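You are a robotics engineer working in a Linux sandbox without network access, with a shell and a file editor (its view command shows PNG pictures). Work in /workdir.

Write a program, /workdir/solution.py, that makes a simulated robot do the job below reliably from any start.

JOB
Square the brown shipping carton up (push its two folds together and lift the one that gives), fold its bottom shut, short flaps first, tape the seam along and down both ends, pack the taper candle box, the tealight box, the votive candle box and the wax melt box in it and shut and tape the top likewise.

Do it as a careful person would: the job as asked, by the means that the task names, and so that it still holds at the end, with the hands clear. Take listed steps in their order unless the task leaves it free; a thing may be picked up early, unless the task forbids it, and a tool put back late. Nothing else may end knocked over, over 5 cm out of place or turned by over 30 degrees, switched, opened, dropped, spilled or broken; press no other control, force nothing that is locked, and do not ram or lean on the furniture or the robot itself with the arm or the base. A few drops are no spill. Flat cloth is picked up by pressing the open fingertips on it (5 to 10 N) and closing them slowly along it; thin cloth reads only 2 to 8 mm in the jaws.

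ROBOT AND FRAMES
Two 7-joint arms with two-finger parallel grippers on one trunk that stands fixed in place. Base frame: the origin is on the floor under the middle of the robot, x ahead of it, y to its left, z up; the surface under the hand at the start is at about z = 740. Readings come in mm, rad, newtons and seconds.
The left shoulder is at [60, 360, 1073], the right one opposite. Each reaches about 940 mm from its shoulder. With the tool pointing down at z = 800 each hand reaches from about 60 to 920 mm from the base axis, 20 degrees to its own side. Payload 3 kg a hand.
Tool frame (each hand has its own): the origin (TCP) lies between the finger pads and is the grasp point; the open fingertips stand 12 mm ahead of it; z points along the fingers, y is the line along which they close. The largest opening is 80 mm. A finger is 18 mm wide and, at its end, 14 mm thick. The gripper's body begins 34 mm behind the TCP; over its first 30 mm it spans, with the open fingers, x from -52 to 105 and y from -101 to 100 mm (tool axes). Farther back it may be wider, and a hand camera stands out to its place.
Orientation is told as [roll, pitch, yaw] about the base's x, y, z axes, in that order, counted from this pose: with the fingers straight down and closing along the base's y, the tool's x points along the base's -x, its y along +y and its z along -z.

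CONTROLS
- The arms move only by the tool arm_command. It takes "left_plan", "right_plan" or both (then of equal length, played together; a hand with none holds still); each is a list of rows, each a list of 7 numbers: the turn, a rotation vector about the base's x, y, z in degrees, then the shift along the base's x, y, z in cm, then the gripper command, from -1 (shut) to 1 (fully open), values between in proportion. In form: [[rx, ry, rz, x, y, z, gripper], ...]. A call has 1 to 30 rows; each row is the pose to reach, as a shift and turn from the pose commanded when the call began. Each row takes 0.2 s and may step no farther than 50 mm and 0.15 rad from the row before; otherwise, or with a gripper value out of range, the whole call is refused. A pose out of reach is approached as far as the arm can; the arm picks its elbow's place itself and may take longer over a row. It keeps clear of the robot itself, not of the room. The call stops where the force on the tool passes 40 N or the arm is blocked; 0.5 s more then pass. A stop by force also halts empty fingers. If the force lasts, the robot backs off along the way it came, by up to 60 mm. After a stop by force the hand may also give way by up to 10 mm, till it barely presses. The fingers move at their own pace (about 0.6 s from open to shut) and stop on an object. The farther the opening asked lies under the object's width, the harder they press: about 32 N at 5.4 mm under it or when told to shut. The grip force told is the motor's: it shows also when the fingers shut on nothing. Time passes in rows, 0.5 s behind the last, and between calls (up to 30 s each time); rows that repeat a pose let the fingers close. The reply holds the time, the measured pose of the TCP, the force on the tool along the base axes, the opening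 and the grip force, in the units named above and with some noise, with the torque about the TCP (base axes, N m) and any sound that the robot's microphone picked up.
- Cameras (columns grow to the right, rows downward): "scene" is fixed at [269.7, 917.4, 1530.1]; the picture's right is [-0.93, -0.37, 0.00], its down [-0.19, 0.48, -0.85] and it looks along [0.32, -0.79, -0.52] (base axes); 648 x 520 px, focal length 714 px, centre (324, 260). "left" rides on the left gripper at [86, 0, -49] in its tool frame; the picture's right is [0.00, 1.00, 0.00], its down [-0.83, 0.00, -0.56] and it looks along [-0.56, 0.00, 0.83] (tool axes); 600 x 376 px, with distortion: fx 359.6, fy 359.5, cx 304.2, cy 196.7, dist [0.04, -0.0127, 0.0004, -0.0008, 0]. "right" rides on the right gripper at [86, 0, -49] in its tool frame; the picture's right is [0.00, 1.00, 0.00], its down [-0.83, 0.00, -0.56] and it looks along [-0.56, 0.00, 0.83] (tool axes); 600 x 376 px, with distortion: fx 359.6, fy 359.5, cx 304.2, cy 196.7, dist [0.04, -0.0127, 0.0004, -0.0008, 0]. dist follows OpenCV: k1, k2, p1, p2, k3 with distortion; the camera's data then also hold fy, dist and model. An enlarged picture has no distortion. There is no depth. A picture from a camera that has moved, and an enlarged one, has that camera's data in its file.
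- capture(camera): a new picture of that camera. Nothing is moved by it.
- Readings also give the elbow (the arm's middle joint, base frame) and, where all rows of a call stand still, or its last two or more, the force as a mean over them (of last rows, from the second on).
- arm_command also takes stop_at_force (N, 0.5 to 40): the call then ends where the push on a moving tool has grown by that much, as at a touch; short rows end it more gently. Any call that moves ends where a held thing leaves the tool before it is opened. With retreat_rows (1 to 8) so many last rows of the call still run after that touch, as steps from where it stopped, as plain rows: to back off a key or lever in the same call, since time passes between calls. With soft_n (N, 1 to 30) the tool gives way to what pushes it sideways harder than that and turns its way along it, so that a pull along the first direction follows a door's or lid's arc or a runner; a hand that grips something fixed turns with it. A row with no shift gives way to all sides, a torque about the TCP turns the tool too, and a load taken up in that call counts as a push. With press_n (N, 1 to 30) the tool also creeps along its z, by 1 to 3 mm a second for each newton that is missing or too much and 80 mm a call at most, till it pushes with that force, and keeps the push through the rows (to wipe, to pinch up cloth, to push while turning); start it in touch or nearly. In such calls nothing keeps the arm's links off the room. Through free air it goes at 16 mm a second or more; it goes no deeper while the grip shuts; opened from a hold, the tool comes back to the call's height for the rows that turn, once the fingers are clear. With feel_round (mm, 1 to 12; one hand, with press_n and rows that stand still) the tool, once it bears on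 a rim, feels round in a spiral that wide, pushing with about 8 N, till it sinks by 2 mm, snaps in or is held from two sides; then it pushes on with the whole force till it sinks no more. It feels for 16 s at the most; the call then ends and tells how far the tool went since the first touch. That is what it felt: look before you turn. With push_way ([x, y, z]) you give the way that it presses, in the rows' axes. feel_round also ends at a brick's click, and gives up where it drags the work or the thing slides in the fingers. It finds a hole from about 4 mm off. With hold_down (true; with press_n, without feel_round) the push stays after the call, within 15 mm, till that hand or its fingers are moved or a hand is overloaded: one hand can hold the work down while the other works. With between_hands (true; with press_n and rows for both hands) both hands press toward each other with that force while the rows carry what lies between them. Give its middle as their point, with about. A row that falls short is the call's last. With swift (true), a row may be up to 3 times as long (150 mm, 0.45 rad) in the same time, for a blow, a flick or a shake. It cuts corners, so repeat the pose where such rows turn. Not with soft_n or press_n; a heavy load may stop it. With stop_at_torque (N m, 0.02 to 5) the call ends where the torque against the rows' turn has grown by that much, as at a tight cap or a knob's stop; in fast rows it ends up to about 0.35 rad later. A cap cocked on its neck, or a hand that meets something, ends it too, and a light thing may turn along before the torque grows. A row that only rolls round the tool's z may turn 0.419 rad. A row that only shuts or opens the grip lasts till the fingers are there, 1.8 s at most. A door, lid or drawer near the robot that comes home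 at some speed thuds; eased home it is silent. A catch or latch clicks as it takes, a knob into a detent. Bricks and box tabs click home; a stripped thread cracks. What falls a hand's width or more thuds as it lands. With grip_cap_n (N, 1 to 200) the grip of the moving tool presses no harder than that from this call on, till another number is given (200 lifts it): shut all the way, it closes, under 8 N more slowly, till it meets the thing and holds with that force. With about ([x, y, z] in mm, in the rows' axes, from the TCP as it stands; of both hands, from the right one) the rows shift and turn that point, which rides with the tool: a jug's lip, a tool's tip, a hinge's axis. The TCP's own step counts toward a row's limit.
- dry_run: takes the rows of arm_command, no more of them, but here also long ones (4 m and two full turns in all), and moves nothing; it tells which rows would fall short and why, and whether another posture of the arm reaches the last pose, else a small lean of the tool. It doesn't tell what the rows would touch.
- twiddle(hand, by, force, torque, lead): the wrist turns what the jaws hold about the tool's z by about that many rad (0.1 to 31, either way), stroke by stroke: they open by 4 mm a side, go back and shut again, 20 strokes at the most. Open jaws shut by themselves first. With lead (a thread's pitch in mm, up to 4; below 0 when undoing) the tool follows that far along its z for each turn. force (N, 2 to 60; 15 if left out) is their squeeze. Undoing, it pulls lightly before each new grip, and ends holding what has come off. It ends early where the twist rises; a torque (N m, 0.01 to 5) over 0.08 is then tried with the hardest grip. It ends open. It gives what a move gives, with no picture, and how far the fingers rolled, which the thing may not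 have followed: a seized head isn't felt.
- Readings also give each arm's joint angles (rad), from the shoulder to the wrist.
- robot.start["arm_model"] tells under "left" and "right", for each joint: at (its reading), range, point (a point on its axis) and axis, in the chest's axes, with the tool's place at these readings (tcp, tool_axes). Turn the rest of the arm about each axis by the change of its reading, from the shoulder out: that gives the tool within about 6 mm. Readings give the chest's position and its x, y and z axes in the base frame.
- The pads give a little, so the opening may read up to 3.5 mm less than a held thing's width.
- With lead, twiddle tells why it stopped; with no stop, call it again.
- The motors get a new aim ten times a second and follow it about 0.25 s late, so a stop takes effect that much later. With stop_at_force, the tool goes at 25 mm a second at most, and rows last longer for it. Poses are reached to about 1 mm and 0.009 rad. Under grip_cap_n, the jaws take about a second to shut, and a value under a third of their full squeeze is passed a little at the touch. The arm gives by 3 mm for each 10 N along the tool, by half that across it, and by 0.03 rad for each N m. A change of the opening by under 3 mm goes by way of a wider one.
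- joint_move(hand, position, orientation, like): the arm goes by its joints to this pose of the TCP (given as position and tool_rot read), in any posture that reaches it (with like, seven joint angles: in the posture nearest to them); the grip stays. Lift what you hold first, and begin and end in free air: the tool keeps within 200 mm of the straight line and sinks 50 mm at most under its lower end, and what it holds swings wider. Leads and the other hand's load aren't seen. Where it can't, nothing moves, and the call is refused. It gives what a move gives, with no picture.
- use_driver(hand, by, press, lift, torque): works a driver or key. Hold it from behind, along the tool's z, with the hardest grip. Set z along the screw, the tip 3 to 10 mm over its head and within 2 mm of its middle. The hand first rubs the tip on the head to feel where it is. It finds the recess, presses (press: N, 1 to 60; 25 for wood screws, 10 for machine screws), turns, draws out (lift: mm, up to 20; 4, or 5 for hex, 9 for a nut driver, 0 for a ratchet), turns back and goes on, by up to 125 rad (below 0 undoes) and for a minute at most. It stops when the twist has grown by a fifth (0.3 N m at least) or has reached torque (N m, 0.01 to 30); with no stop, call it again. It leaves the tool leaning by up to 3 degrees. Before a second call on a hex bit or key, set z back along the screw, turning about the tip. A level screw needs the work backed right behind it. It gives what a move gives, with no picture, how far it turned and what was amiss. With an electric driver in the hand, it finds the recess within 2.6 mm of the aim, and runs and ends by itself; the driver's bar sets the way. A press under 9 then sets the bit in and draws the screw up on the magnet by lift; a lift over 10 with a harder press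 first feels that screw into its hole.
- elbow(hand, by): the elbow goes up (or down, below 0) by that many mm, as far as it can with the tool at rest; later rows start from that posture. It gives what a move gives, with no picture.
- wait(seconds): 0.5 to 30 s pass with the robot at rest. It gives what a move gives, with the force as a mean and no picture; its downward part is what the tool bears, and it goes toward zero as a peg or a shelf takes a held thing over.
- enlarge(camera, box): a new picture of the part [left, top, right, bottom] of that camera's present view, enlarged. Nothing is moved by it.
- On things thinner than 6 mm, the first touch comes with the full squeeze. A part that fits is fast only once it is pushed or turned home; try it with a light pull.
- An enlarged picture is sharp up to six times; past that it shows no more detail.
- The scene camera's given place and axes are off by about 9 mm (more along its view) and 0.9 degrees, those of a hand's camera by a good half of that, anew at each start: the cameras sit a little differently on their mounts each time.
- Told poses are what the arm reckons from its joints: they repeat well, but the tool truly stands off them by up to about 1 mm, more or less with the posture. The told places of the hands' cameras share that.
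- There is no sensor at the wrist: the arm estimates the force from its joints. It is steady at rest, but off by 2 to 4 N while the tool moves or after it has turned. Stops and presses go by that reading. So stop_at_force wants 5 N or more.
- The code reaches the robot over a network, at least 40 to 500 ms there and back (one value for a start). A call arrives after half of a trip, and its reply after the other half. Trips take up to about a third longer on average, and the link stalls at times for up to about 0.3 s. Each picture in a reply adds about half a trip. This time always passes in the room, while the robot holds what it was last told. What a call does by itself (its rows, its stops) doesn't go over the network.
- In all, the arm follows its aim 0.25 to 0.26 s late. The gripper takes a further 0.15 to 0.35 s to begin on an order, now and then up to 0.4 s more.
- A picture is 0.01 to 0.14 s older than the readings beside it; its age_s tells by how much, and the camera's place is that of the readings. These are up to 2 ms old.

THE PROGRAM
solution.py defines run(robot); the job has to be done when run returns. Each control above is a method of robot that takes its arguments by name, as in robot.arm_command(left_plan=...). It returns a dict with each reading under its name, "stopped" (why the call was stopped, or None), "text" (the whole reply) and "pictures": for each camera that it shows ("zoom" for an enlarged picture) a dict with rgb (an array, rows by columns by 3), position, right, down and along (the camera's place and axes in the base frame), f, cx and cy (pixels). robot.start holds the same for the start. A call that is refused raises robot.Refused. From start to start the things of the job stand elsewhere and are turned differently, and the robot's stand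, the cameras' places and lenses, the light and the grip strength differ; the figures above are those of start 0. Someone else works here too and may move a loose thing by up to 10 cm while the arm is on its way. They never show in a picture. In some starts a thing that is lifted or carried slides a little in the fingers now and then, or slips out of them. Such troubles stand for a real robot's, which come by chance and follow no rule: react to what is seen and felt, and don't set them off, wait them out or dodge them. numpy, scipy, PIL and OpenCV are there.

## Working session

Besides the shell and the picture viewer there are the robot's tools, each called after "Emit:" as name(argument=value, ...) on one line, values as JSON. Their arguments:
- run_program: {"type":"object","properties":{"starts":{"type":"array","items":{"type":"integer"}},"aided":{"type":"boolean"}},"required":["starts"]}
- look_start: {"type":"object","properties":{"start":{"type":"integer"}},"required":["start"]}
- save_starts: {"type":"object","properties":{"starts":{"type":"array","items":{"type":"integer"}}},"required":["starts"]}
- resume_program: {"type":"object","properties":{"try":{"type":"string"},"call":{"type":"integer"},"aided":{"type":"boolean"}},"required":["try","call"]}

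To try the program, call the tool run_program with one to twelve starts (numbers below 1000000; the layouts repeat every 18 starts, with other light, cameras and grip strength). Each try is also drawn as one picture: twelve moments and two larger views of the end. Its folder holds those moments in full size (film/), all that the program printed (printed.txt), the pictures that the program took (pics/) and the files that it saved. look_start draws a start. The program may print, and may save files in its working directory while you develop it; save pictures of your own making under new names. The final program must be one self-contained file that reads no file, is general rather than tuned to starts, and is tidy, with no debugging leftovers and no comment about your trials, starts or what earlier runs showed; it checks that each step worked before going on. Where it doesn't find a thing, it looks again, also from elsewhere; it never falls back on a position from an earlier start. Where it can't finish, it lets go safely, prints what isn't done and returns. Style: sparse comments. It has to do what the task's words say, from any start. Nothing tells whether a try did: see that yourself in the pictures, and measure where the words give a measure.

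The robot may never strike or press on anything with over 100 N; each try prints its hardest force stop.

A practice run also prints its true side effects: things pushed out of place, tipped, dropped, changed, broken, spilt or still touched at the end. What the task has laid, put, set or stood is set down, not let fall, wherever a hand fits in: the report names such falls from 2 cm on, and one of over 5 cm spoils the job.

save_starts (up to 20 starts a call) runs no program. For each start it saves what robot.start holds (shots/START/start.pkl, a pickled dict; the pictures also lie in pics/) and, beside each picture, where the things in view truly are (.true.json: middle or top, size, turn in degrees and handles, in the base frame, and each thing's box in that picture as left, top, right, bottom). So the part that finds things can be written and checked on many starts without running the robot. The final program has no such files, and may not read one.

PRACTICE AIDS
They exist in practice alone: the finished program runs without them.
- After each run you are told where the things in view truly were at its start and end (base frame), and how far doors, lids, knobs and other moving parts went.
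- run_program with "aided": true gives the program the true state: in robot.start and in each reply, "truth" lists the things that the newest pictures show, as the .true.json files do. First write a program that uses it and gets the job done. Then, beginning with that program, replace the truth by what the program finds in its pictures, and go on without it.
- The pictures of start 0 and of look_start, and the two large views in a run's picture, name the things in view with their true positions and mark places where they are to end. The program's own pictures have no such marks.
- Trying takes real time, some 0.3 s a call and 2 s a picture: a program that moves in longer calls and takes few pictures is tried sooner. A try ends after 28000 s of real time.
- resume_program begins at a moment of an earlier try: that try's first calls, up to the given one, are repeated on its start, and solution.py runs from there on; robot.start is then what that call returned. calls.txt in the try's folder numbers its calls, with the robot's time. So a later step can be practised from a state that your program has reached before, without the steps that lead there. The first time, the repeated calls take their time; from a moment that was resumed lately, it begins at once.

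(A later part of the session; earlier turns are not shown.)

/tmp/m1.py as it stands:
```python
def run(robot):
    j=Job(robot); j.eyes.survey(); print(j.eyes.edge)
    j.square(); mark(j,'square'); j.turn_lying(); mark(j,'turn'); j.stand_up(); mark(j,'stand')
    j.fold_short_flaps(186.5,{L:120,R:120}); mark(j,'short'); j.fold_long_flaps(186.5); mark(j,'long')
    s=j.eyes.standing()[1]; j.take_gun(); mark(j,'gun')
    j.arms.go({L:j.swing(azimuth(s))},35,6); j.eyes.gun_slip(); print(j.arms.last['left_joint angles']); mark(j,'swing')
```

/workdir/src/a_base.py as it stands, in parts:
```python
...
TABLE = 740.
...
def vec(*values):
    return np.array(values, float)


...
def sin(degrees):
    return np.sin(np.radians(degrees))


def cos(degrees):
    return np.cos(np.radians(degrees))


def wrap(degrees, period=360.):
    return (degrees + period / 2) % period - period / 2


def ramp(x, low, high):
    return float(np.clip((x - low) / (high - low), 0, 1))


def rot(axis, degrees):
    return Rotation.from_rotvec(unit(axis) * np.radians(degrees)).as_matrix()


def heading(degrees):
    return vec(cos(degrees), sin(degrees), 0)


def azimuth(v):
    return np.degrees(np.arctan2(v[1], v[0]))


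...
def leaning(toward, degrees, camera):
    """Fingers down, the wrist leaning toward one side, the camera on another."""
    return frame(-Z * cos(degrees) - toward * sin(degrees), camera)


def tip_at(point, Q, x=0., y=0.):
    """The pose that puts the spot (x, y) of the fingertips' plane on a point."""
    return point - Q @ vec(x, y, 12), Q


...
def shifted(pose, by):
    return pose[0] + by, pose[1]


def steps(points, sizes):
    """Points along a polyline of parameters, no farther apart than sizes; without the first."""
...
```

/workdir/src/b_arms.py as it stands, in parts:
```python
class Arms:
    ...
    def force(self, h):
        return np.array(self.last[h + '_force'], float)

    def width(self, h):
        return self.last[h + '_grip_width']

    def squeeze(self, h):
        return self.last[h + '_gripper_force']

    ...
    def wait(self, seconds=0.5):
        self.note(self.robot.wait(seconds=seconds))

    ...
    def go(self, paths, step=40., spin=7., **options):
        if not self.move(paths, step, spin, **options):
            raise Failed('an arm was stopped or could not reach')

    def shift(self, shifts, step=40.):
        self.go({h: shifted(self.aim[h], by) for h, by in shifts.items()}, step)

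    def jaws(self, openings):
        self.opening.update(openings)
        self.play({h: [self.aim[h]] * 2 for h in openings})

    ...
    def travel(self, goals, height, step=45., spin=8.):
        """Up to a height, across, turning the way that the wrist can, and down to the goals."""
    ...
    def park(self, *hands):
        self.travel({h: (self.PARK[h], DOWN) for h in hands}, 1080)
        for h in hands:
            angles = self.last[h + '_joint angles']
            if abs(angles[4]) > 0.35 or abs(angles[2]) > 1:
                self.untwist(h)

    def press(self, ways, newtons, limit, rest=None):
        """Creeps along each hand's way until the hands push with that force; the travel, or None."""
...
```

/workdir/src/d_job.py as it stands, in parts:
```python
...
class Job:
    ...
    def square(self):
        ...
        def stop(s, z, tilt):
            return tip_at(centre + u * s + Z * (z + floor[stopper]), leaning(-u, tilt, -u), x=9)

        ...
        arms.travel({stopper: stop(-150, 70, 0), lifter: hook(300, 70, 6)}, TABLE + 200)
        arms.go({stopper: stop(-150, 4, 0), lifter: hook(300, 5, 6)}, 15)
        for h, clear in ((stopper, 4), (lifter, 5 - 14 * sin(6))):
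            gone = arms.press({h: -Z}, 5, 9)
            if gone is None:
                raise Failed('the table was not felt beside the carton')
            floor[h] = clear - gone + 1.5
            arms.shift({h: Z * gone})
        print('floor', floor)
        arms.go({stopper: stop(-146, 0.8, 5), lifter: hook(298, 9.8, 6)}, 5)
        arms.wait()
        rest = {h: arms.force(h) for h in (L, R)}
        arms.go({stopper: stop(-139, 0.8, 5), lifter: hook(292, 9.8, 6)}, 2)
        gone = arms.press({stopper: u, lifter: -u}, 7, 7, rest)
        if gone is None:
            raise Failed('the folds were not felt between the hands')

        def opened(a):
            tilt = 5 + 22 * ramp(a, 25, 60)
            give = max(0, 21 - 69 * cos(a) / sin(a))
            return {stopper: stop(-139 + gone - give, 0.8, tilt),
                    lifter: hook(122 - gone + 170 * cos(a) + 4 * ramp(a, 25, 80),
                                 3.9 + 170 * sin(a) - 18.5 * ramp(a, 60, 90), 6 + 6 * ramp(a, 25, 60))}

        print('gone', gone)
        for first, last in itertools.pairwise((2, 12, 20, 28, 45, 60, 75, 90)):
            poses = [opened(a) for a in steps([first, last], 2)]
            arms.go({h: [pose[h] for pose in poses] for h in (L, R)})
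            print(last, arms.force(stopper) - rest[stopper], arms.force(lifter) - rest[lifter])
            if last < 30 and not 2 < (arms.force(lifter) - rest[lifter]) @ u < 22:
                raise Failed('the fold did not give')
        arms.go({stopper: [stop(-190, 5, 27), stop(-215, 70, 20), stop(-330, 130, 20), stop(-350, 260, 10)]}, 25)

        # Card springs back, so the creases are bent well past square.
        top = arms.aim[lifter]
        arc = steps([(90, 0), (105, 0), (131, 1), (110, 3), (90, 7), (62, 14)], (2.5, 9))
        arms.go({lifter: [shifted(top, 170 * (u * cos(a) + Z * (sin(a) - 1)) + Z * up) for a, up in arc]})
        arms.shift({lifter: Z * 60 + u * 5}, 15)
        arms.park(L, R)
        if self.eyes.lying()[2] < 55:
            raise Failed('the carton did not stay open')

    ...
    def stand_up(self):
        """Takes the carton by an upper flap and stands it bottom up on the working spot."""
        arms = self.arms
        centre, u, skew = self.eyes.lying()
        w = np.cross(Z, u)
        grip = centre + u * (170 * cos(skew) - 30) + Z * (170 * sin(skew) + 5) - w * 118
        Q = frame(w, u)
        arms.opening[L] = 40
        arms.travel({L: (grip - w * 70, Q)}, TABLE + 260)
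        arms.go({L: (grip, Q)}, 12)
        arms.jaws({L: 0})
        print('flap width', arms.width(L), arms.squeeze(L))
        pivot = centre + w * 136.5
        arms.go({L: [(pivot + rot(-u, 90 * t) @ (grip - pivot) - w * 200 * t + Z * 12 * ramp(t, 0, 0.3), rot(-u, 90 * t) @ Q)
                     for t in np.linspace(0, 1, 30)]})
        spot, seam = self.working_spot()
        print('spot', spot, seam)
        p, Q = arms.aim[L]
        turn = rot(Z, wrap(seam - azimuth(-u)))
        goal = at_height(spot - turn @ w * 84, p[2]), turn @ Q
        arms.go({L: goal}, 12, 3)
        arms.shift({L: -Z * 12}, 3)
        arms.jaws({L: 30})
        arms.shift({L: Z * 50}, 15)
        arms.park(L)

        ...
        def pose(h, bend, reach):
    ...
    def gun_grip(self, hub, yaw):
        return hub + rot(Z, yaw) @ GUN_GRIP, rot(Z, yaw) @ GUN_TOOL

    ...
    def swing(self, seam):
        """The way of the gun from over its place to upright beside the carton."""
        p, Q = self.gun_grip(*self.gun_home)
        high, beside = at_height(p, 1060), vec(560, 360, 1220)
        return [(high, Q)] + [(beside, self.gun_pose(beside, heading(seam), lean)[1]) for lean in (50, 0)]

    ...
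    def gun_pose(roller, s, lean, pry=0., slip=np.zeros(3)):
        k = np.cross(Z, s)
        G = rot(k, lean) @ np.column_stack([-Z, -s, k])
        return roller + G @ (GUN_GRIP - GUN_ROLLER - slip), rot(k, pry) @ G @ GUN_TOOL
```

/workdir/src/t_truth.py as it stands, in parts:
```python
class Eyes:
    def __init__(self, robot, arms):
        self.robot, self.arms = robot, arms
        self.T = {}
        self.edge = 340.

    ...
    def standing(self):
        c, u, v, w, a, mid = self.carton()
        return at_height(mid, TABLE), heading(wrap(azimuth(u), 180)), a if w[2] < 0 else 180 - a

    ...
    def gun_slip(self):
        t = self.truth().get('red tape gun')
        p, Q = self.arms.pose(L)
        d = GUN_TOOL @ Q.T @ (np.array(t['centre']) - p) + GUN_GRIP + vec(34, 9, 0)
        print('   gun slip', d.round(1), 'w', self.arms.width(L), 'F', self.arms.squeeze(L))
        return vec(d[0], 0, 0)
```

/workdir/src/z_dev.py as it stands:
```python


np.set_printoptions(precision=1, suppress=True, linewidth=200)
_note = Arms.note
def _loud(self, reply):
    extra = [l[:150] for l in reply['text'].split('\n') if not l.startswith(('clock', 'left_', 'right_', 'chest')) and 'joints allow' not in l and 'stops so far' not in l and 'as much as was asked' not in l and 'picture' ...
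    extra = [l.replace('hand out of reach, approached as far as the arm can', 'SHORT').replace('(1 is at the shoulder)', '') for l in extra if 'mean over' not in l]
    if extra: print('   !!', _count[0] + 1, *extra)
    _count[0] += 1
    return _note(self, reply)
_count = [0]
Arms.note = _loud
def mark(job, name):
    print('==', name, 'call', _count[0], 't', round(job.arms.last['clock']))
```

Emit:
run_program(starts=[0], aided=true)

```text
start 0: the program crashed; ended at 13 s after 11 calls; force stops 0; side effects: none; picture: runs/038_start0/film.png
truly, at the start (base frame, mm): brown shipping carton middle [544.0, 7.0, 742.0], turned -84.0 degrees; taper candle box middle [551.0, -375.0, 753.0], turned -147.0 degrees; brown shipping carton inside top [499.0, 2.0, 828.0], turned -84.0 degrees; tealight box middle [852.0, -373.0, 757.0], turned -140.0 degrees; votive candle box middle [796.0, -227.0, 761.0], turned 64.0 degrees; wax melt box middle [710.0, -389.0, 754.0], turned -67.0 degrees; brown shipping carton left wall middle [540.0, 42.0, 749.0], turned to 2.0 degrees (shut 90.0, open 0.0); brown shipping carton left top flap middle [630.0, 51.0, 749.0], turned to 0.0 degrees (shut 90.0, open 0.0); brown shipping carton left bottom flap middle [451.0, 33.0, 749.0], turned to 0.0 degrees (shut 90.0, open 0.0); brown shipping carton front top flap middle [637.0, 16.0, 742.0], turned to 0.0 degrees (shut 90.0, open 0.0); brown shipping carton front bottom flap middle [450.0, -2.0, 742.0], turned to 0.0 degrees (shut 90.0, open 0.0); brown shipping carton right bottom flap middle [474.0, -206.0, 745.0], turned to -0.0 degrees (shut 90.0, open 0.0); brown shipping carton back bottom flap middle [467.0, -171.0, 752.0], turned to 0.0 degrees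 (shut 90.0, open 0.0); brown shipping carton right wall middle [564.0, -197.0, 745.0], turned to 2.0 degrees (shut 90.0, open 0.0); brown shipping carton back wall middle [560.0, -162.0, 752.0], turned to 178.0 degrees (shut 90.0, open 0.0); brown shipping carton back top flap middle [654.0, -153.0, 752.0], turned to 0.0 degrees (shut 90.0, open 0.0)
truly, at the end (base frame, mm): brown shipping carton middle [544.0, 7.0, 742.0], turned -84.0 degrees; taper candle box middle [551.0, -375.0, 753.0], turned -147.0 degrees; brown shipping carton inside top [499.0, 2.0, 828.0], turned -84.0 degrees; tealight box middle [852.0, -373.0, 757.0], turned -140.0 degrees; votive candle box middle [796.0, -227.0, 761.0], turned 64.0 degrees; wax melt box middle [710.0, -389.0, 754.0], turned -67.0 degrees; brown shipping carton back bottom flap middle [467.0, -171.0, 752.0], turned to 0.0 degrees (shut 90.0, open 0.0); brown shipping carton back wall middle [560.0, -162.0, 752.0], turned to 178.0 degrees (shut 90.0, open 0.0); brown shipping carton back top flap middle [654.0, -153.0, 752.0], turned to 0.0 degrees (shut 90.0, open 0.0)
truly, parts that move: brown shipping carton left wall turns from 90 (shut) to 0 (open) degrees: 2 at the start, 2 to 2 on the way, 2 at the end; brown shipping carton left top flap turns from 90 (shut) to 0 (open) degrees: 0 at the start, 0 to 0 on the way, 0 at the end; brown shipping carton left bottom flap turns from 90 (shut) to 0 (open) degrees: 0 at the start, 0 to 0 on the way, 0 at the end; brown shipping carton front top flap turns from 90 (shut) to 0 (open) degrees: 0 at the start, 0 to 0 on the way, 0 at the end; brown shipping carton front bottom flap turns from 90 (shut) to 0 (open) degrees: 0 at the start, 0 to 0 on the way, 0 at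 the end; brown shipping carton right bottom flap turns from 90 (shut) to 0 (open) degrees: -0 at the start, -0 to -0 on the way, -0 at the end; brown shipping carton back bottom flap turns from 90 (shut) to 0 (open) degrees: 0 at the start, 0 to 0 on the way, 0 at the end; brown shipping carton right wall turns from 90 (shut) to 0 (open) degrees: 2 at the start, 2 to 2 on the way, 2 at the end
   !! 2 taken
   !! 3 taken
   !! 4 taken
   !! 6 taken
   !! 7 taken
   !! 8 taken
   C [552. -78. 747.] u-84 a2 wz0.00
386.73449584892165
   !! 9 taken
   !! 10 taken
   !! 11 taken
   C [552. -78. 747.] u-84 a2 wz0.00
Traceback (most recent call last):
  File "solution.py", line 598, in run
    j.square(); mark(j,'square'); j.turn_lying(); mark(j,'turn'); j.stand_up(); mark(j,'stand')
    ~~~~~~~~^^
  File "solution.py", line 377, in square
    others = self.box_outlines() + self.gun_outlines()
                                   ~~~~~~~~~~~~~~~~~^^
  File "solution.py", line 341, in gun_outlines
    hub, yaw = self.eyes.gun(False)
               ~~~~~~~~~~~~~^^^^^^^
  File "solution.py", line 308, in gun
    t = self.T['red tape gun']
        ~~~~~~^^^^^^^^^^^^^^^^
KeyError: 'red tape gun'
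```

```bash
cd /workdir && sed -i "s/'picture' not in l/l != 'taken'/" src/z_dev.py && sed -i "s/self.edge = rectangle.*/self.edge = float(np.interp(c[0], (400, 530, 575, 630), (290, 340, 430, 445)))/" src/t_truth.py && ./mk < /tmp/m1.py
```

```text
(no output)
```

Emit:
run_program(starts=[13], aided=true)

```text
start 13: the program crashed; ended at 9 s after 11 calls; force stops 0; side effects: none; picture: runs/039_start13/film.png
truly, at the start (base frame, mm): brown shipping carton middle [630.0, 55.0, 742.0], turned -90.0 degrees; taper candle box middle [682.0, -387.0, 753.0], turned -109.0 degrees; brown shipping carton inside top [585.0, 55.0, 828.0], turned -90.0 degrees; tealight box middle [867.0, -99.0, 757.0], turned 54.0 degrees; votive candle box middle [907.0, -242.0, 761.0], turned 7.0 degrees; wax melt box middle [516.0, -333.0, 754.0], turned 159.0 degrees; brown shipping carton left wall middle [630.0, 90.0, 749.0], turned to 2.0 degrees (shut 90.0, open 0.0); brown shipping carton left top flap middle [720.0, 90.0, 749.0], turned to 0.0 degrees (shut 90.0, open 0.0); brown shipping carton left bottom flap middle [540.0, 90.0, 749.0], turned to 0.0 degrees (shut 90.0, open 0.0); brown shipping carton front top flap middle [724.0, 55.0, 742.0], turned to 0.0 degrees (shut 90.0, open 0.0); brown shipping carton front bottom flap middle [536.0, 55.0, 742.0], turned to 0.0 degrees (shut 90.0, open 0.0); brown shipping carton right bottom flap middle [540.0, -150.0, 745.0], turned to -0.0 degrees (shut 90.0, open 0.0); red tape gun middle [854.0, 221.0, 769.0], turned -80.0 degrees; brown shipping carton back bottom flap middle [536.0, -115.0, 752.0], turned to 0.0 degrees (shut 90.0, open 0.0); brown shipping carton back wall middle [630.0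, -115.0, 752.0], turned to 178.0 degrees (shut 90.0, open 0.0); brown shipping carton back top flap middle [724.0, -115.0, 752.0], turned to 0.0 degrees (shut 90.0, open 0.0)
truly, at the end (base frame, mm): brown shipping carton middle [630.0, 55.0, 742.0], turned -90.0 degrees; taper candle box middle [682.0, -387.0, 753.0], turned -109.0 degrees; brown shipping carton inside top [585.0, 55.0, 828.0], turned -90.0 degrees; tealight box middle [867.0, -99.0, 757.0], turned 54.0 degrees; votive candle box middle [907.0, -242.0, 761.0], turned 7.0 degrees; wax melt box middle [516.0, -333.0, 754.0], turned 159.0 degrees; brown shipping carton right bottom flap middle [540.0, -150.0, 745.0], turned to -0.0 degrees (shut 90.0, open 0.0); brown shipping carton back bottom flap middle [536.0, -115.0, 752.0], turned to 0.0 degrees (shut 90.0, open 0.0); brown shipping carton right wall middle [630.0, -150.0, 745.0], turned to 2.0 degrees (shut 90.0, open 0.0); brown shipping carton back wall middle [630.0, -115.0, 752.0], turned to 178.0 degrees (shut 90.0, open 0.0)
truly, parts that move: brown shipping carton left wall turns from 90 (shut) to 0 (open) degrees: 2 at the start, 2 to 2 on the way, 2 at the end; brown shipping carton left top flap turns from 90 (shut) to 0 (open) degrees: 0 at the start, 0 to 0 on the way, 0 at the end; brown shipping carton left bottom flap turns from 90 (shut) to 0 (open) degrees: 0 at the start, 0 to 0 on the way, 0 at the end; brown shipping carton front top flap turns from 90 (shut) to 0 (open) degrees: 0 at the start, 0 to 0 on the way, 0 at the end; brown shipping carton front bottom flap turns from 90 (shut) to 0 (open) degrees: 0 at the start, 0 to 0 on the way, 0 at the end; brown shipping carton right bottom flap turns from 90 (shut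) to 0 (open) degrees: -0 at the start, -0 to -0 on the way, -0 at the end; brown shipping carton back bottom flap turns from 90 (shut) to 0 (open) degrees: 0 at the start, 0 to 0 on the way, 0 at the end; brown shipping carton back wall turns from 90 (shut) to 0 (open) degrees: 178 at the start, 178 to 178 on the way, 178 at the end
   C [630. -30. 747.] u-90 a2 wz0.00
445.0
   C [630. -30. 747.] u-90 a2 wz0.00
Traceback (most recent call last):
  File "solution.py", line 598, in run
    j.square(); mark(j,'square'); j.turn_lying(); mark(j,'turn'); j.stand_up(); mark(j,'stand')
    ~~~~~~~~^^
  File "solution.py", line 377, in square
    others = self.box_outlines() + self.gun_outlines()
                                   ~~~~~~~~~~~~~~~~~^^
  File "solution.py", line 341, in gun_outlines
    hub, yaw = self.eyes.gun(False)
               ~~~~~~~~~~~~~^^^^^^^
  File "solution.py", line 308, in gun
    t = self.T['red tape gun']
        ~~~~~~^^^^^^^^^^^^^^^^
KeyError: 'red tape gun'
```

```bash
cd /workdir && python3 - <<'E'
s=open('src/t_truth.py').read()
s=s.replace("self.T = {}","self.T = {t['name']: t for t in robot.start.get('truth') or []}")
s=s.replace("        p, Q = self.arms.pose(L)\n","        p, Q = self.arms.pose(L)\n        if not t: print('   gun unseen w', self.arms.width(L), 'F', self.arms.squeeze(L)); return vec(0,0,0)\n")
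open('src/t_truth.py','w').write(s)
E
./mk < /tmp/m1.py
```

```text
(no output)
```

Emit:
run_program(starts=[13], aided=true)

```text
start 13: the program crashed; ended at 59 s after 42 calls; force stops 1, the hardest at 44 N; side effects: order carton right is still touched; order carton back is still touched; order carton left is still touched; picture: runs/040_start13/film.png
truly, at the start (base frame, mm): brown shipping carton middle [630.0, 55.0, 742.0], turned -90.0 degrees; taper candle box middle [682.0, -387.0, 753.0], turned -109.0 degrees; brown shipping carton inside top [585.0, 55.0, 828.0], turned -90.0 degrees; tealight box middle [867.0, -99.0, 757.0], turned 54.0 degrees; votive candle box middle [907.0, -242.0, 761.0], turned 7.0 degrees; wax melt box middle [516.0, -333.0, 754.0], turned 159.0 degrees; brown shipping carton left wall middle [630.0, 90.0, 749.0], turned to 2.0 degrees (shut 90.0, open 0.0); brown shipping carton left top flap middle [720.0, 90.0, 749.0], turned to 0.0 degrees (shut 90.0, open 0.0); brown shipping carton left bottom flap middle [540.0, 90.0, 749.0], turned to 0.0 degrees (shut 90.0, open 0.0); brown shipping carton front top flap middle [724.0, 55.0, 742.0], turned to 0.0 degrees (shut 90.0, open 0.0); brown shipping carton front bottom flap middle [536.0, 55.0, 742.0], turned to 0.0 degrees (shut 90.0, open 0.0); brown shipping carton right bottom flap middle [540.0, -150.0, 745.0], turned to -0.0 degrees (shut 90.0, open 0.0); red tape gun middle [854.0, 221.0, 769.0], turned -80.0 degrees; brown shipping carton back bottom flap middle [536.0, -115.0, 752.0], turned to 0.0 degrees (shut 90.0, open 0.0); brown shipping carton back wall middle [630.0, -115.0, 752.0], turned to 178.0 degrees (shut 90.0,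 open 0.0); brown shipping carton back top flap middle [724.0, -115.0, 752.0], turned to 0.0 degrees (shut 90.0, open 0.0)
truly, at the end (base frame, mm): brown shipping carton middle [631.0, 62.0, 742.0], turned -90.0 degrees; taper candle box middle [682.0, -387.0, 753.0], turned -109.0 degrees; tealight box middle [867.0, -99.0, 757.0], turned 54.0 degrees; votive candle box middle [907.0, -242.0, 761.0], turned 7.0 degrees; wax melt box middle [516.0, -333.0, 754.0], turned 159.0 degrees; brown shipping carton left wall middle [631.0, 180.0, 829.0], turned to 87.4 degrees (shut 90.0, open 0.0); brown shipping carton back wall middle [631.0, 55.0, 915.0], turned to 92.7 degrees (shut 90.0, open 0.0); brown shipping carton right wall middle [631.0, -63.0, 829.0], turned to 87.3 degrees (shut 90.0, open 0.0); brown shipping carton left top flap middle [721.0, 180.0, 829.0], turned to 0.0 degrees (shut 90.0, open 0.0); brown shipping carton left bottom flap middle [541.0, 180.0, 829.0], turned to 0.0 degrees (shut 90.0, open 0.0); brown shipping carton back top flap middle [725.0, 55.0, 915.0], turned to 0.0 degrees (shut 90.0, open 0.0); brown shipping carton back bottom flap middle [537.0, 55.0, 915.0], turned to 0.0 degrees (shut 90.0, open 0.0); brown shipping carton right bottom flap middle [541.0, -63.0, 828.0], turned to -0.0 degrees (shut 90.0, open 0.0); brown shipping carton front top flap middle [725.0, 62.0, 742.0], turned to 0.2 degrees (shut 90.0, open 0.0); brown shipping carton front bottom flap middle [537.0, 62.0, 742.0], turned to 0.1 degrees (shut 90.0, open 0.0); red tape gun middle [854.0, 221.0, 769.0], turned -80.0 degrees
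truly, parts that move: brown shipping carton left wall turns from 90 (shut) to 0 (open) degrees: 2 at the start, 2 to 90 on the way, 87.4 at the end; brown shipping carton left top flap turns from 90 (shut) to 0 (open) degrees: 0 at the start, 0 to 0 on the way, 0 at the end; brown shipping carton left bottom flap turns from 90 (shut) to 0 (open) degrees: 0 at the start, 0 to 0 on the way, 0 at the end; brown shipping carton front top flap turns from 90 (shut) to 0 (open) degrees: 0 at the start, 0 to 0.2 on the way, 0.2 at the end; brown shipping carton front bottom flap turns from 90 (shut) to 0 (open) degrees: 0 at the start, 0 to 0.1 on the way, 0.1 at the end; brown shipping carton right bottom flap turns from 90 (shut) to 0 (open) degrees: -0 at the start, -0 to -0 on the way, -0 at the end; brown shipping carton back bottom flap turns from 90 (shut) to 0 (open) degrees: 0 at the start, 0 to 0 on the way, 0 at the end; brown shipping carton back wall turns from 90 (shut) to 0 (open) degrees: 178 at the start, 90 to 178 on the way, 92.7 at the end
   C [630. -30. 747.] u-90 a2 wz0.00
445.0
   C [630. -30. 747.] u-90 a2 wz0.00
floor {'left': np.float64(-0.7787878787878793), 'right': np.float64(-1.151277273625937)}
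gone 5.3545454545454545
12 [-1.   7.9 -0.2] [-0.8 -9.3  0.2]
20 [-1.   6.5 -1.3] [-0.1 -7.7 -0.3]
28 [-1.   7.5 -3.8] [-0.8 -8.4  1.5]
45 [ 1.5  3.7 -2.5] [-1.1 -4.2  3.1]
60 [ 0.9  1.1 -3.3] [-0.6 -2.8  3.1]
75 [ 0.3 -0.1 -3.2] [-3.2 -4.3 17.4]
   !! 42 stopped in row 1 (right hand): the force on the tool passed its limit at 44 N (the readings are from after the stop); the commanded pose is now the me
Traceback (most recent call last):
  File "solution.py", line 599, in run
    j.square(); mark(j,'square'); j.turn_lying(); mark(j,'turn'); j.stand_up(); mark(j,'stand')
    ~~~~~~~~^^
  File "solution.py", line 421, in square
    arms.go({h: [pose[h] for pose in poses] for h in (L, R)})
    ~~~~~~~^^^^^^^^^^^^^^^^^^^^^^^^^^^^^^^^^^^^^^^^^^^^^^^^^^
  File "solution.py", line 204, in go
    raise Failed('an arm was stopped or could not reach')
<run_path>.Failed: an arm was stopped or could not reach
```

```bash
cd /workdir && python3 - <<'E'
s=open('src/d_job.py').read()
s=s.replace("""4 * ramp(a, 25, 80),
                                 3.9 + 170 * sin(a) - 18.5 * ramp(a, 60, 90), 6 + 6 * ramp(a, 25, 60))}""","""3 * ramp(a, 40, 90),
                                 3.9 + 170 * sin(a), 6 - 5 * ramp(a, 60, 90))}""")
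s=s.replace("""        arms.go({stopper: [stop(-190""","""        print('top press', arms.press({lifter: -Z}, 14, 8, rest))
        arms.go({stopper: [stop(-190""")
s=s.replace("(105, 0), (131, 1), (110, 3), (90, 7), (62, 14)","(105, 0), (131, 2), (110, 2), (90, 2), (75, 3), (60, 10)")
s=s.replace("            print(last, arms.force","            if last in(20,75,90): print(last, arms.force").replace("print('floor', floor)","print('floor', vec(*floor.values()))")
open('src/d_job.py','w').write(s)
E
./mk < /tmp/m1.py
```

```text
(no output)
```

Emit:
run_program(starts=[13], aided=true)

```text
start 13: the program crashed; ended at 209 s after 108 calls; force stops 0; side effects: order carton front bottom is still touched; picture: runs/041_start13/film.png
truly, at the start (base frame, mm): brown shipping carton middle [630.0, 55.0, 742.0], turned -90.0 degrees; taper candle box middle [682.0, -387.0, 753.0], turned -109.0 degrees; brown shipping carton inside top [585.0, 55.0, 828.0], turned -90.0 degrees; tealight box middle [867.0, -99.0, 757.0], turned 54.0 degrees; votive candle box middle [907.0, -242.0, 761.0], turned 7.0 degrees; wax melt box middle [516.0, -333.0, 754.0], turned 159.0 degrees; brown shipping carton left wall middle [630.0, 90.0, 749.0], turned to 2.0 degrees (shut 90.0, open 0.0); brown shipping carton left top flap middle [720.0, 90.0, 749.0], turned to 0.0 degrees (shut 90.0, open 0.0); brown shipping carton left bottom flap middle [540.0, 90.0, 749.0], turned to 0.0 degrees (shut 90.0, open 0.0); brown shipping carton front top flap middle [724.0, 55.0, 742.0], turned to 0.0 degrees (shut 90.0, open 0.0); brown shipping carton front bottom flap middle [536.0, 55.0, 742.0], turned to 0.0 degrees (shut 90.0, open 0.0); brown shipping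 carton right bottom flap middle [540.0, -150.0, 745.0], turned to -0.0 degrees (shut 90.0, open 0.0); red tape gun middle [854.0, 221.0, 769.0], turned -80.0 degrees; brown shipping carton back bottom flap middle [536.0, -115.0, 752.0], turned to 0.0 degrees (shut 90.0, open 0.0); brown shipping carton back wall middle [630.0, -115.0, 752.0], turned to 178.0 degrees (shut 90.0, open 0.0); brown shipping carton back top flap middle [724.0, -115.0, 752.0], turned to 0.0 degrees (shut 90.0, open 0.0)
truly, at the end (base frame, mm): brown shipping carton middle [441.0, 331.0, 876.0], turned -159.0 degrees; taper candle box middle [682.0, -387.0, 753.0], turned -109.0 degrees; brown shipping carton inside top [472.0, 250.0, 921.0], turned -159.0 degrees; tealight box middle [867.0, -99.0, 757.0], turned 54.0 degrees; votive candle box middle [907.0, -242.0, 761.0], turned 7.0 degrees; brown shipping carton left bottom flap middle [543.0, 278.0, 925.0], turned to 88.2 degrees (shut 90.0, open 0.0); brown shipping carton back bottom flap middle [499.0, 166.0, 970.0], turned to -1.4 degrees (shut 90.0, open 0.0); brown shipping carton front bottom flap middle [452.0, 302.0, 957.0], turned to 45.4 degrees (shut 90.0, open 0.0); brown shipping carton left wall middle [584.0, 292.0, 876.0], turned to 88.6 degrees (shut 90.0, open 0.0); brown shipping carton right bottom flap middle [397.0, 220.0, 926.0], turned to 85.6 degrees (shut 90.0, open 0.0); brown shipping carton back wall middle [499.0, 167.0, 876.0], turned to 91.4 degrees (shut 90.0, open 0.0); brown shipping carton right wall middle [356.0, 206.0, 876.0], turned to 88.6 degrees (shut 90.0, open 0.0); brown shipping carton left top flap middle [583.0, 292.0, 787.0], turned to 0.6 degrees (shut 90.0, open 0.0); brown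 shipping carton front top flap middle [441.0, 331.0, 783.0], turned to 0.6 degrees (shut 90.0, open 0.0); brown shipping carton back top flap middle [499.0, 167.0, 783.0], turned to 0.1 degrees (shut 90.0, open 0.0); brown shipping carton right top flap middle [356.0, 206.0, 787.0], turned to -0.0 degrees (shut 90.0, open 0.0)
truly, parts that move: brown shipping carton left wall turns from 90 (shut) to 0 (open) degrees: 2 at the start, 2 to 103.8 on the way, 88.6 at the end; brown shipping carton left top flap turns from 90 (shut) to 0 (open) degrees: 0 at the start, 0 to 0.6 on the way, 0.6 at the end; brown shipping carton left bottom flap turns from 90 (shut) to 0 (open) degrees: 0 at the start, 0 to 120.9 on the way, 88.2 at the end; brown shipping carton front top flap turns from 90 (shut) to 0 (open) degrees: 0 at the start, 0 to 1.5 on the way, 0.6 at the end; brown shipping carton front bottom flap turns from 90 (shut) to 0 (open) degrees: 0 at the start, -1.5 to 45.4 on the way, 45.4 at the end; brown shipping carton right bottom flap turns from 90 (shut) to 0 (open) degrees: -0 at the start, -0 to 121.5 on the way, 85.6 at the end; brown shipping carton back bottom flap turns from 90 (shut) to 0 (open) degrees: 0 at the start, -3.1 to 0.5 on the way, -1.4 at the end; brown shipping carton back wall turns from 90 (shut) to 0 (open) degrees: 178 at the start, 76.2 to 178 on the way, 91.4 at the end
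   C [630. -30. 747.] u-90 a2 wz0.00
445.0
   C [630. -30. 747.] u-90 a2 wz0.00
floor [-0.8 -0.2]
gone 4.8090909090909095
20 [-1.3  8.7 -0.4] [-1.2 -6.6  0.8]
75 [-1.  -0.8 -0.3] [0.2 0.1 3.6]
90 [1.1 2.  0.5] [-1.5 -1.5  3.7]
top press 6.454545454545456
   C [630.  11. 818.] u-90 a61 wz0.00
== square call 53 t 85
   C [630.  11. 818.] u-90 a61 wz0.00
turn spot [530. 110. 740.]
   C [498. 114. 812.] u-177 a54 wz0.00
== turn call 73 t 125
   C [498. 114. 812.] u-177 a54 wz0.00
flap width 3.1 43.2
spot [545. 110. 740.] 30.730528011541928
== stand call 85 t 154
   C [461. 251. 876.] u-149 a69 wz-1.00
== short call 94 t 185
   C [462. 248. 876.] u-158 a87 wz-1.00 lb65 rb66
holder [-3.3 -0.5  3.2]
   C [469. 250. 876.] u-158 a88 wz-1.00 lb93 rb93
   C [470. 248. 876.] u-159 a89 wz-1.00 fb45 lb92 rb93
   !! 108 right SHORT: row 12 (row 12: the arm would meet the other arm; short by 12.0 mm and 0.0 rad)
Traceback (most recent call last):
  File "solution.py", line 601, in run
    j.fold_short_flaps(186.5,{L:120,R:120}); mark(j,'short'); j.fold_long_flaps(186.5); mark(j,'long')
                                                              ~~~~~~~~~~~~~~~~~^^^^^^^
  File "solution.py", line 545, in fold_long_flaps
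    arms.go({R: [shifted(arms.aim[R], Z * 36 - k * 8), shifted(arms.aim[R], Z * 140 - k * 30)]}, 12)
    ~~~~~~~^^^^^^^^^^^^^^^^^^^^^^^^^^^^^^^^^^^^^^^^^^^^^^^^^^^^^^^^^^^^^^^^^^^^^^^^^^^^^^^^^^^^^^^^^
  File "solution.py", line 204, in go
    raise Failed('an arm was stopped or could not reach')
<run_path>.Failed: an arm was stopped or could not reach
```

```bash
cd /workdir && python3 - <<'E'
s=open('src/d_job.py').read()
s=s.replace("spot - turn @ w * 84","spot + turn @ w * 84").replace("wrap(seam - azimuth(-u))","wrap(seam + 8 - azimuth(-u))")
s=s.replace("Z * 140 - k * 30","Z * 105 - k * 35")
a=s.index("        arc = steps([(90, 0), (105, 0)"); e=s.index("        arms.shift({lifter: Z * 60")
s=s[:a]+'''        for arc in ([(90, 0), (105, 0), (131, 2)], [(131, 2), (90, 2), (75, 5), (62, 13)]):
            arms.go({lifter: [shifted(top, 170 * (u * cos(a) + Z * (sin(a) - 1)) + Z * up) for a, up in steps(arc, (2.5, 9))]})
            print(arms.force(lifter) - rest[lifter])
            arms.wait(8)
'''+s[e:]
s+='''
    def tape(self, rim):
        arms = self.arms
        centre, s, _ = self.eyes.standing()
        k = np.cross(Z, s)
        slip = self.eyes.gun_slip()

        def holder(along, across, up, side, tilt):
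            toward = rot(Z, side) @ s
            return tip_at(centre + s * along + k * across + Z * (rim + up), leaning(toward, tilt, toward), x=9)

        def roller(along, up, lean, pry=0.):
            return self.gun_pose(centre + s * along + Z * (rim + up), s, lean, pry, slip)

        def roll(*way, pace=4):
            arms.go({L: [roller(*a) for a in steps([here[0], *way], (pace, pace, 3, 3))]})
            here[0] = way[-1]
            print(way[-1], arms.force(L), round(arms.width(L), 1))

        here = [(-160, 50, 0, 0)]
        arms.go({L: roller(*here[0])}, 25)
        roll((-160, -44, 0, 0), pace=15); print(arms.last['left_joint angles'])
        arms.opening[R] = 64
        arms.travel({R: holder(80, 0, 70, -45, 30)}, TABLE + rim + 100)
        arms.go({R: holder(80, 0, -5.5, -45, 30)}, 5)
        self.eyes.standing(); mark(self, 'held')
        roll((-136, -44, 0, 0))
        for pry in (5, 10, 15): roll((-133, -44, 0, -pry))
        roll((-133, -9, 0, -15), pace=2)
        roll((-138, -8, 0, 0), (-138, 8, 0, 0), (-124, 20, 0, 0), (-113, 18, 0, 0), (-113, 11, 0, 0))
        self.eyes.gun_slip()
        roll((30, 11, 0, 0), pace=3)
        arms.go({R: [holder(80, 0, 20, -45, 30), holder(80, -130, 35, -45, 30), holder(-55, -140, 40, -90, 25)]})
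        roll((112, 10, 40, 0), pace=3)
        arms.go({R: holder(-55, -50, 20, -90, 25)})
        arms.go({R: holder(-55, -50, -5, -90, 25)}, 5); mark(self, 'top')
        roll((122, 12, 48, 0), (136, 5, 50, 0), (139, -10, 50, 0))
        for pry in (7, 14, 20): roll((133, -10, 50, pry))
        roll((133, -46, 50, 20), pace=2); print(arms.last['left_joint angles'])
        roll((138, -50, 50, 0)); mark(self, 'laid')
        for a in ((138, -68, 45, 0), (140, -66, 38, 0), (144, -64, 30, 0), (148, -62, 22, 0), (150, -58, 12, 0)):
            roll(a); arms.wait(1)
            if 'snap' in arms.sounds: break
        roll((170, -50, 30, 0), (170, 50, 20, 0), pace=10)
        self.eyes.gun_slip()
        arms.shift({R: Z * 40}, 10)
        arms.park(R)

    def return_gun(self):
        arms = self.arms
        grip = self.gun_grip(*self.gun_home)
        arms.go({L: self.swing(25)[::-1][1:] + [shifted(grip, Z * 20)]}, 35, 6)
        arms.go({L: shifted(grip, Z)}, 4)
        arms.jaws({L: 40})
        arms.shift({L: Z * 70 - heading(self.gun_home[1]) * 15}, 12)
        arms.park(L)
'''
open('src/d_job.py','w').write(s)
E
echo "    j.tape(186.5); mark(j,'taped'); j.return_gun(); mark(j,'back'); print(j.eyes.gun())" >> /tmp/m1.py; ./mk < /tmp/m1.py
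```

```text
(no output)
```

Emit:
run_program(starts=[4], aided=true)

```text
start 4: the program crashed; ended at 123 s after 69 calls; force stops 0; side effects: none; picture: runs/042_start4/film.png
truly, at the start (base frame, mm): brown shipping carton middle [530.0, 105.0, 742.0], turned -90.0 degrees; taper candle box middle [564.0, -319.0, 753.0], turned 118.0 degrees; brown shipping carton inside top [485.0, 105.0, 828.0], turned -90.0 degrees; tealight box middle [818.0, -17.0, 757.0], turned 93.0 degrees; votive candle box middle [725.0, -66.0, 761.0], turned -173.0 degrees; wax melt box middle [702.0, -293.0, 754.0], turned 58.0 degrees; brown shipping carton left wall middle [530.0, 140.0, 749.0], turned to 2.0 degrees (shut 90.0, open 0.0); brown shipping carton left bottom flap middle [440.0, 140.0, 749.0], turned to 0.0 degrees (shut 90.0, open 0.0); brown shipping carton front bottom flap middle [436.0, 105.0, 742.0], turned to 0.0 degrees (shut 90.0, open 0.0); brown shipping carton left top flap middle [620.0, 140.0, 749.0], turned to 0.0 degrees (shut 90.0, open 0.0); brown shipping carton front top flap middle [624.0, 105.0, 742.0], turned to 0.0 degrees (shut 90.0, open 0.0); brown shipping carton back wall middle [530.0, -65.0, 752.0], turned to 178.0 degrees (shut 90.0, open 0.0); brown shipping carton back bottom flap middle [436.0, -65.0, 752.0], turned to 0.0 degrees (shut 90.0, open 0.0); red tape gun middle [754.0, 271.0, 769.0], turned -80.0 degrees; brown shipping carton back top flap middle [624.0, -65.0, 752.0], turned to 0.0 degrees (shut 90.0, open 0.0); brown shipping carton right top flap middle [620.0, -100.0, 745.0], turned to -0.0 degrees (shut 90.0, open 0.0)
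truly, at the end (base frame, mm): brown shipping carton middle [496.0, 115.0, 742.0], turned -179.0 degrees; taper candle box middle [564.0, -319.0, 753.0], turned 118.0 degrees; brown shipping carton inside top [495.0, 160.0, 828.0], turned -179.0 degrees; tealight box middle [818.0, -17.0, 757.0], turned 93.0 degrees; votive candle box middle [725.0, -66.0, 761.0], turned -173.0 degrees; wax melt box middle [702.0, -293.0, 754.0], turned 58.0 degrees; brown shipping carton back bottom flap middle [413.0, 208.0, 894.0], turned to 0.0 degrees (shut 90.0, open 0.0); brown shipping carton back top flap middle [415.0, 20.0, 894.0], turned to 0.0 degrees (shut 90.0, open 0.0); brown shipping carton back wall middle [414.0, 114.0, 894.0], turned to 118.8 degrees (shut 90.0, open 0.0); brown shipping carton left bottom flap middle [576.0, 206.0, 819.0], turned to 0.0 degrees (shut 90.0, open 0.0); brown shipping carton right top flap middle [334.0, 24.0, 817.0], turned to 0.0 degrees (shut 90.0, open 0.0); brown shipping carton right bottom flap middle [332.0, 203.0, 817.0], turned to 0.0 degrees (shut 90.0, open 0.0); brown shipping carton left wall middle [576.0, 116.0, 819.0], turned to 61.2 degrees (shut 90.0, open 0.0); brown shipping carton front bottom flap middle [495.0, 209.0, 742.0], turned to 0.4 degrees (shut 90.0, open 0.0); brown shipping carton right wall middle [333.0, 114.0, 817.0], turned to 61.2 degrees (shut 90.0, open 0.0); brown shipping carton left top flap middle [577.0, 26.0, 819.0], turned to 0.0 degrees (shut 90.0, open 0.0)
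truly, parts that move: brown shipping carton left wall turns from 90 (shut) to 0 (open) degrees: 2 at the start, 2 to 133.6 on the way, 61.2 at the end; brown shipping carton left bottom flap turns from 90 (shut) to 0 (open) degrees: 0 at the start, 0 to 0 on the way, 0 at the end; brown shipping carton front bottom flap turns from 90 (shut) to 0 (open) degrees: 0 at the start, 0 to 0.4 on the way, 0.4 at the end; brown shipping carton left top flap turns from 90 (shut) to 0 (open) degrees: 0 at the start, 0 to 0 on the way, 0 at the end; brown shipping carton front top flap turns from 90 (shut) to 0 (open) degrees: 0 at the start, 0 to 1.3 on the way, 1.2 at the end; brown shipping carton back wall turns from 90 (shut) to 0 (open) degrees: 178 at the start, 46.4 to 178 on the way, 118.8 at the end; brown shipping carton back bottom flap turns from 90 (shut) to 0 (open) degrees: 0 at the start, 0 to 0 on the way, 0 at the end; brown shipping carton back top flap turns from 90 (shut) to 0 (open) degrees: 0 at the start, 0 to 0 on the way, 0 at the end
   C [530.  20. 747.] u-90 a2 wz0.00
340.0
   C [530.  20. 747.] u-90 a2 wz0.00
floor [-0.2  0.5]
gone 4.712121212121213
20 [ 0.4  8.1 -2.2] [ 0.1 -8.1  0.1]
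75 [-0.9  1.  -3.6] [ 0.3 -1.8  2.2]
90 [-0.1  2.7 -1.3] [ 0.5 -2.7  4.2]
top press 6.121212121212122
[0.9 2.2 4.7]
[0.4 2.  1.7]
   C [530.  62. 821.] u-90 a66 wz0.00
== square call 53 t 91
   C [530.  62. 821.] u-90 a66 wz0.00
turn spot [485. 110. 740.]
   !! 69 the right forearm leant on something, up to 16 N stopped in row 23 (right hand): the arm was blocked (forearm on something outside); the commanded pose is now the measured one
Traceback (most recent call last):
  File "solution.py", line 658, in run
    j.square(); mark(j,'square'); j.turn_lying(); mark(j,'turn'); j.stand_up(); mark(j,'stand')
                                  ~~~~~~~~~~~~^^
  File "solution.py", line 466, in turn_lying
    arms.park(L, R)
    ~~~~~~~~~^^^^^^
  File "solution.py", line 241, in park
    self.travel({h: (self.PARK[h], DOWN) for h in hands}, 1080)
    ~~~~~~~~~~~^^^^^^^^^^^^^^^^^^^^^^^^^^^^^^^^^^^^^^^^^^^^^^^^
  File "solution.py", line 231, in travel
    self.go(paths, step, spin)
    ~~~~~~~^^^^^^^^^^^^^^^^^^^
  File "solution.py", line 204, in go
    raise Failed('an arm was stopped or could not reach')
<run_path>.Failed: an arm was stopped or could not reach
```

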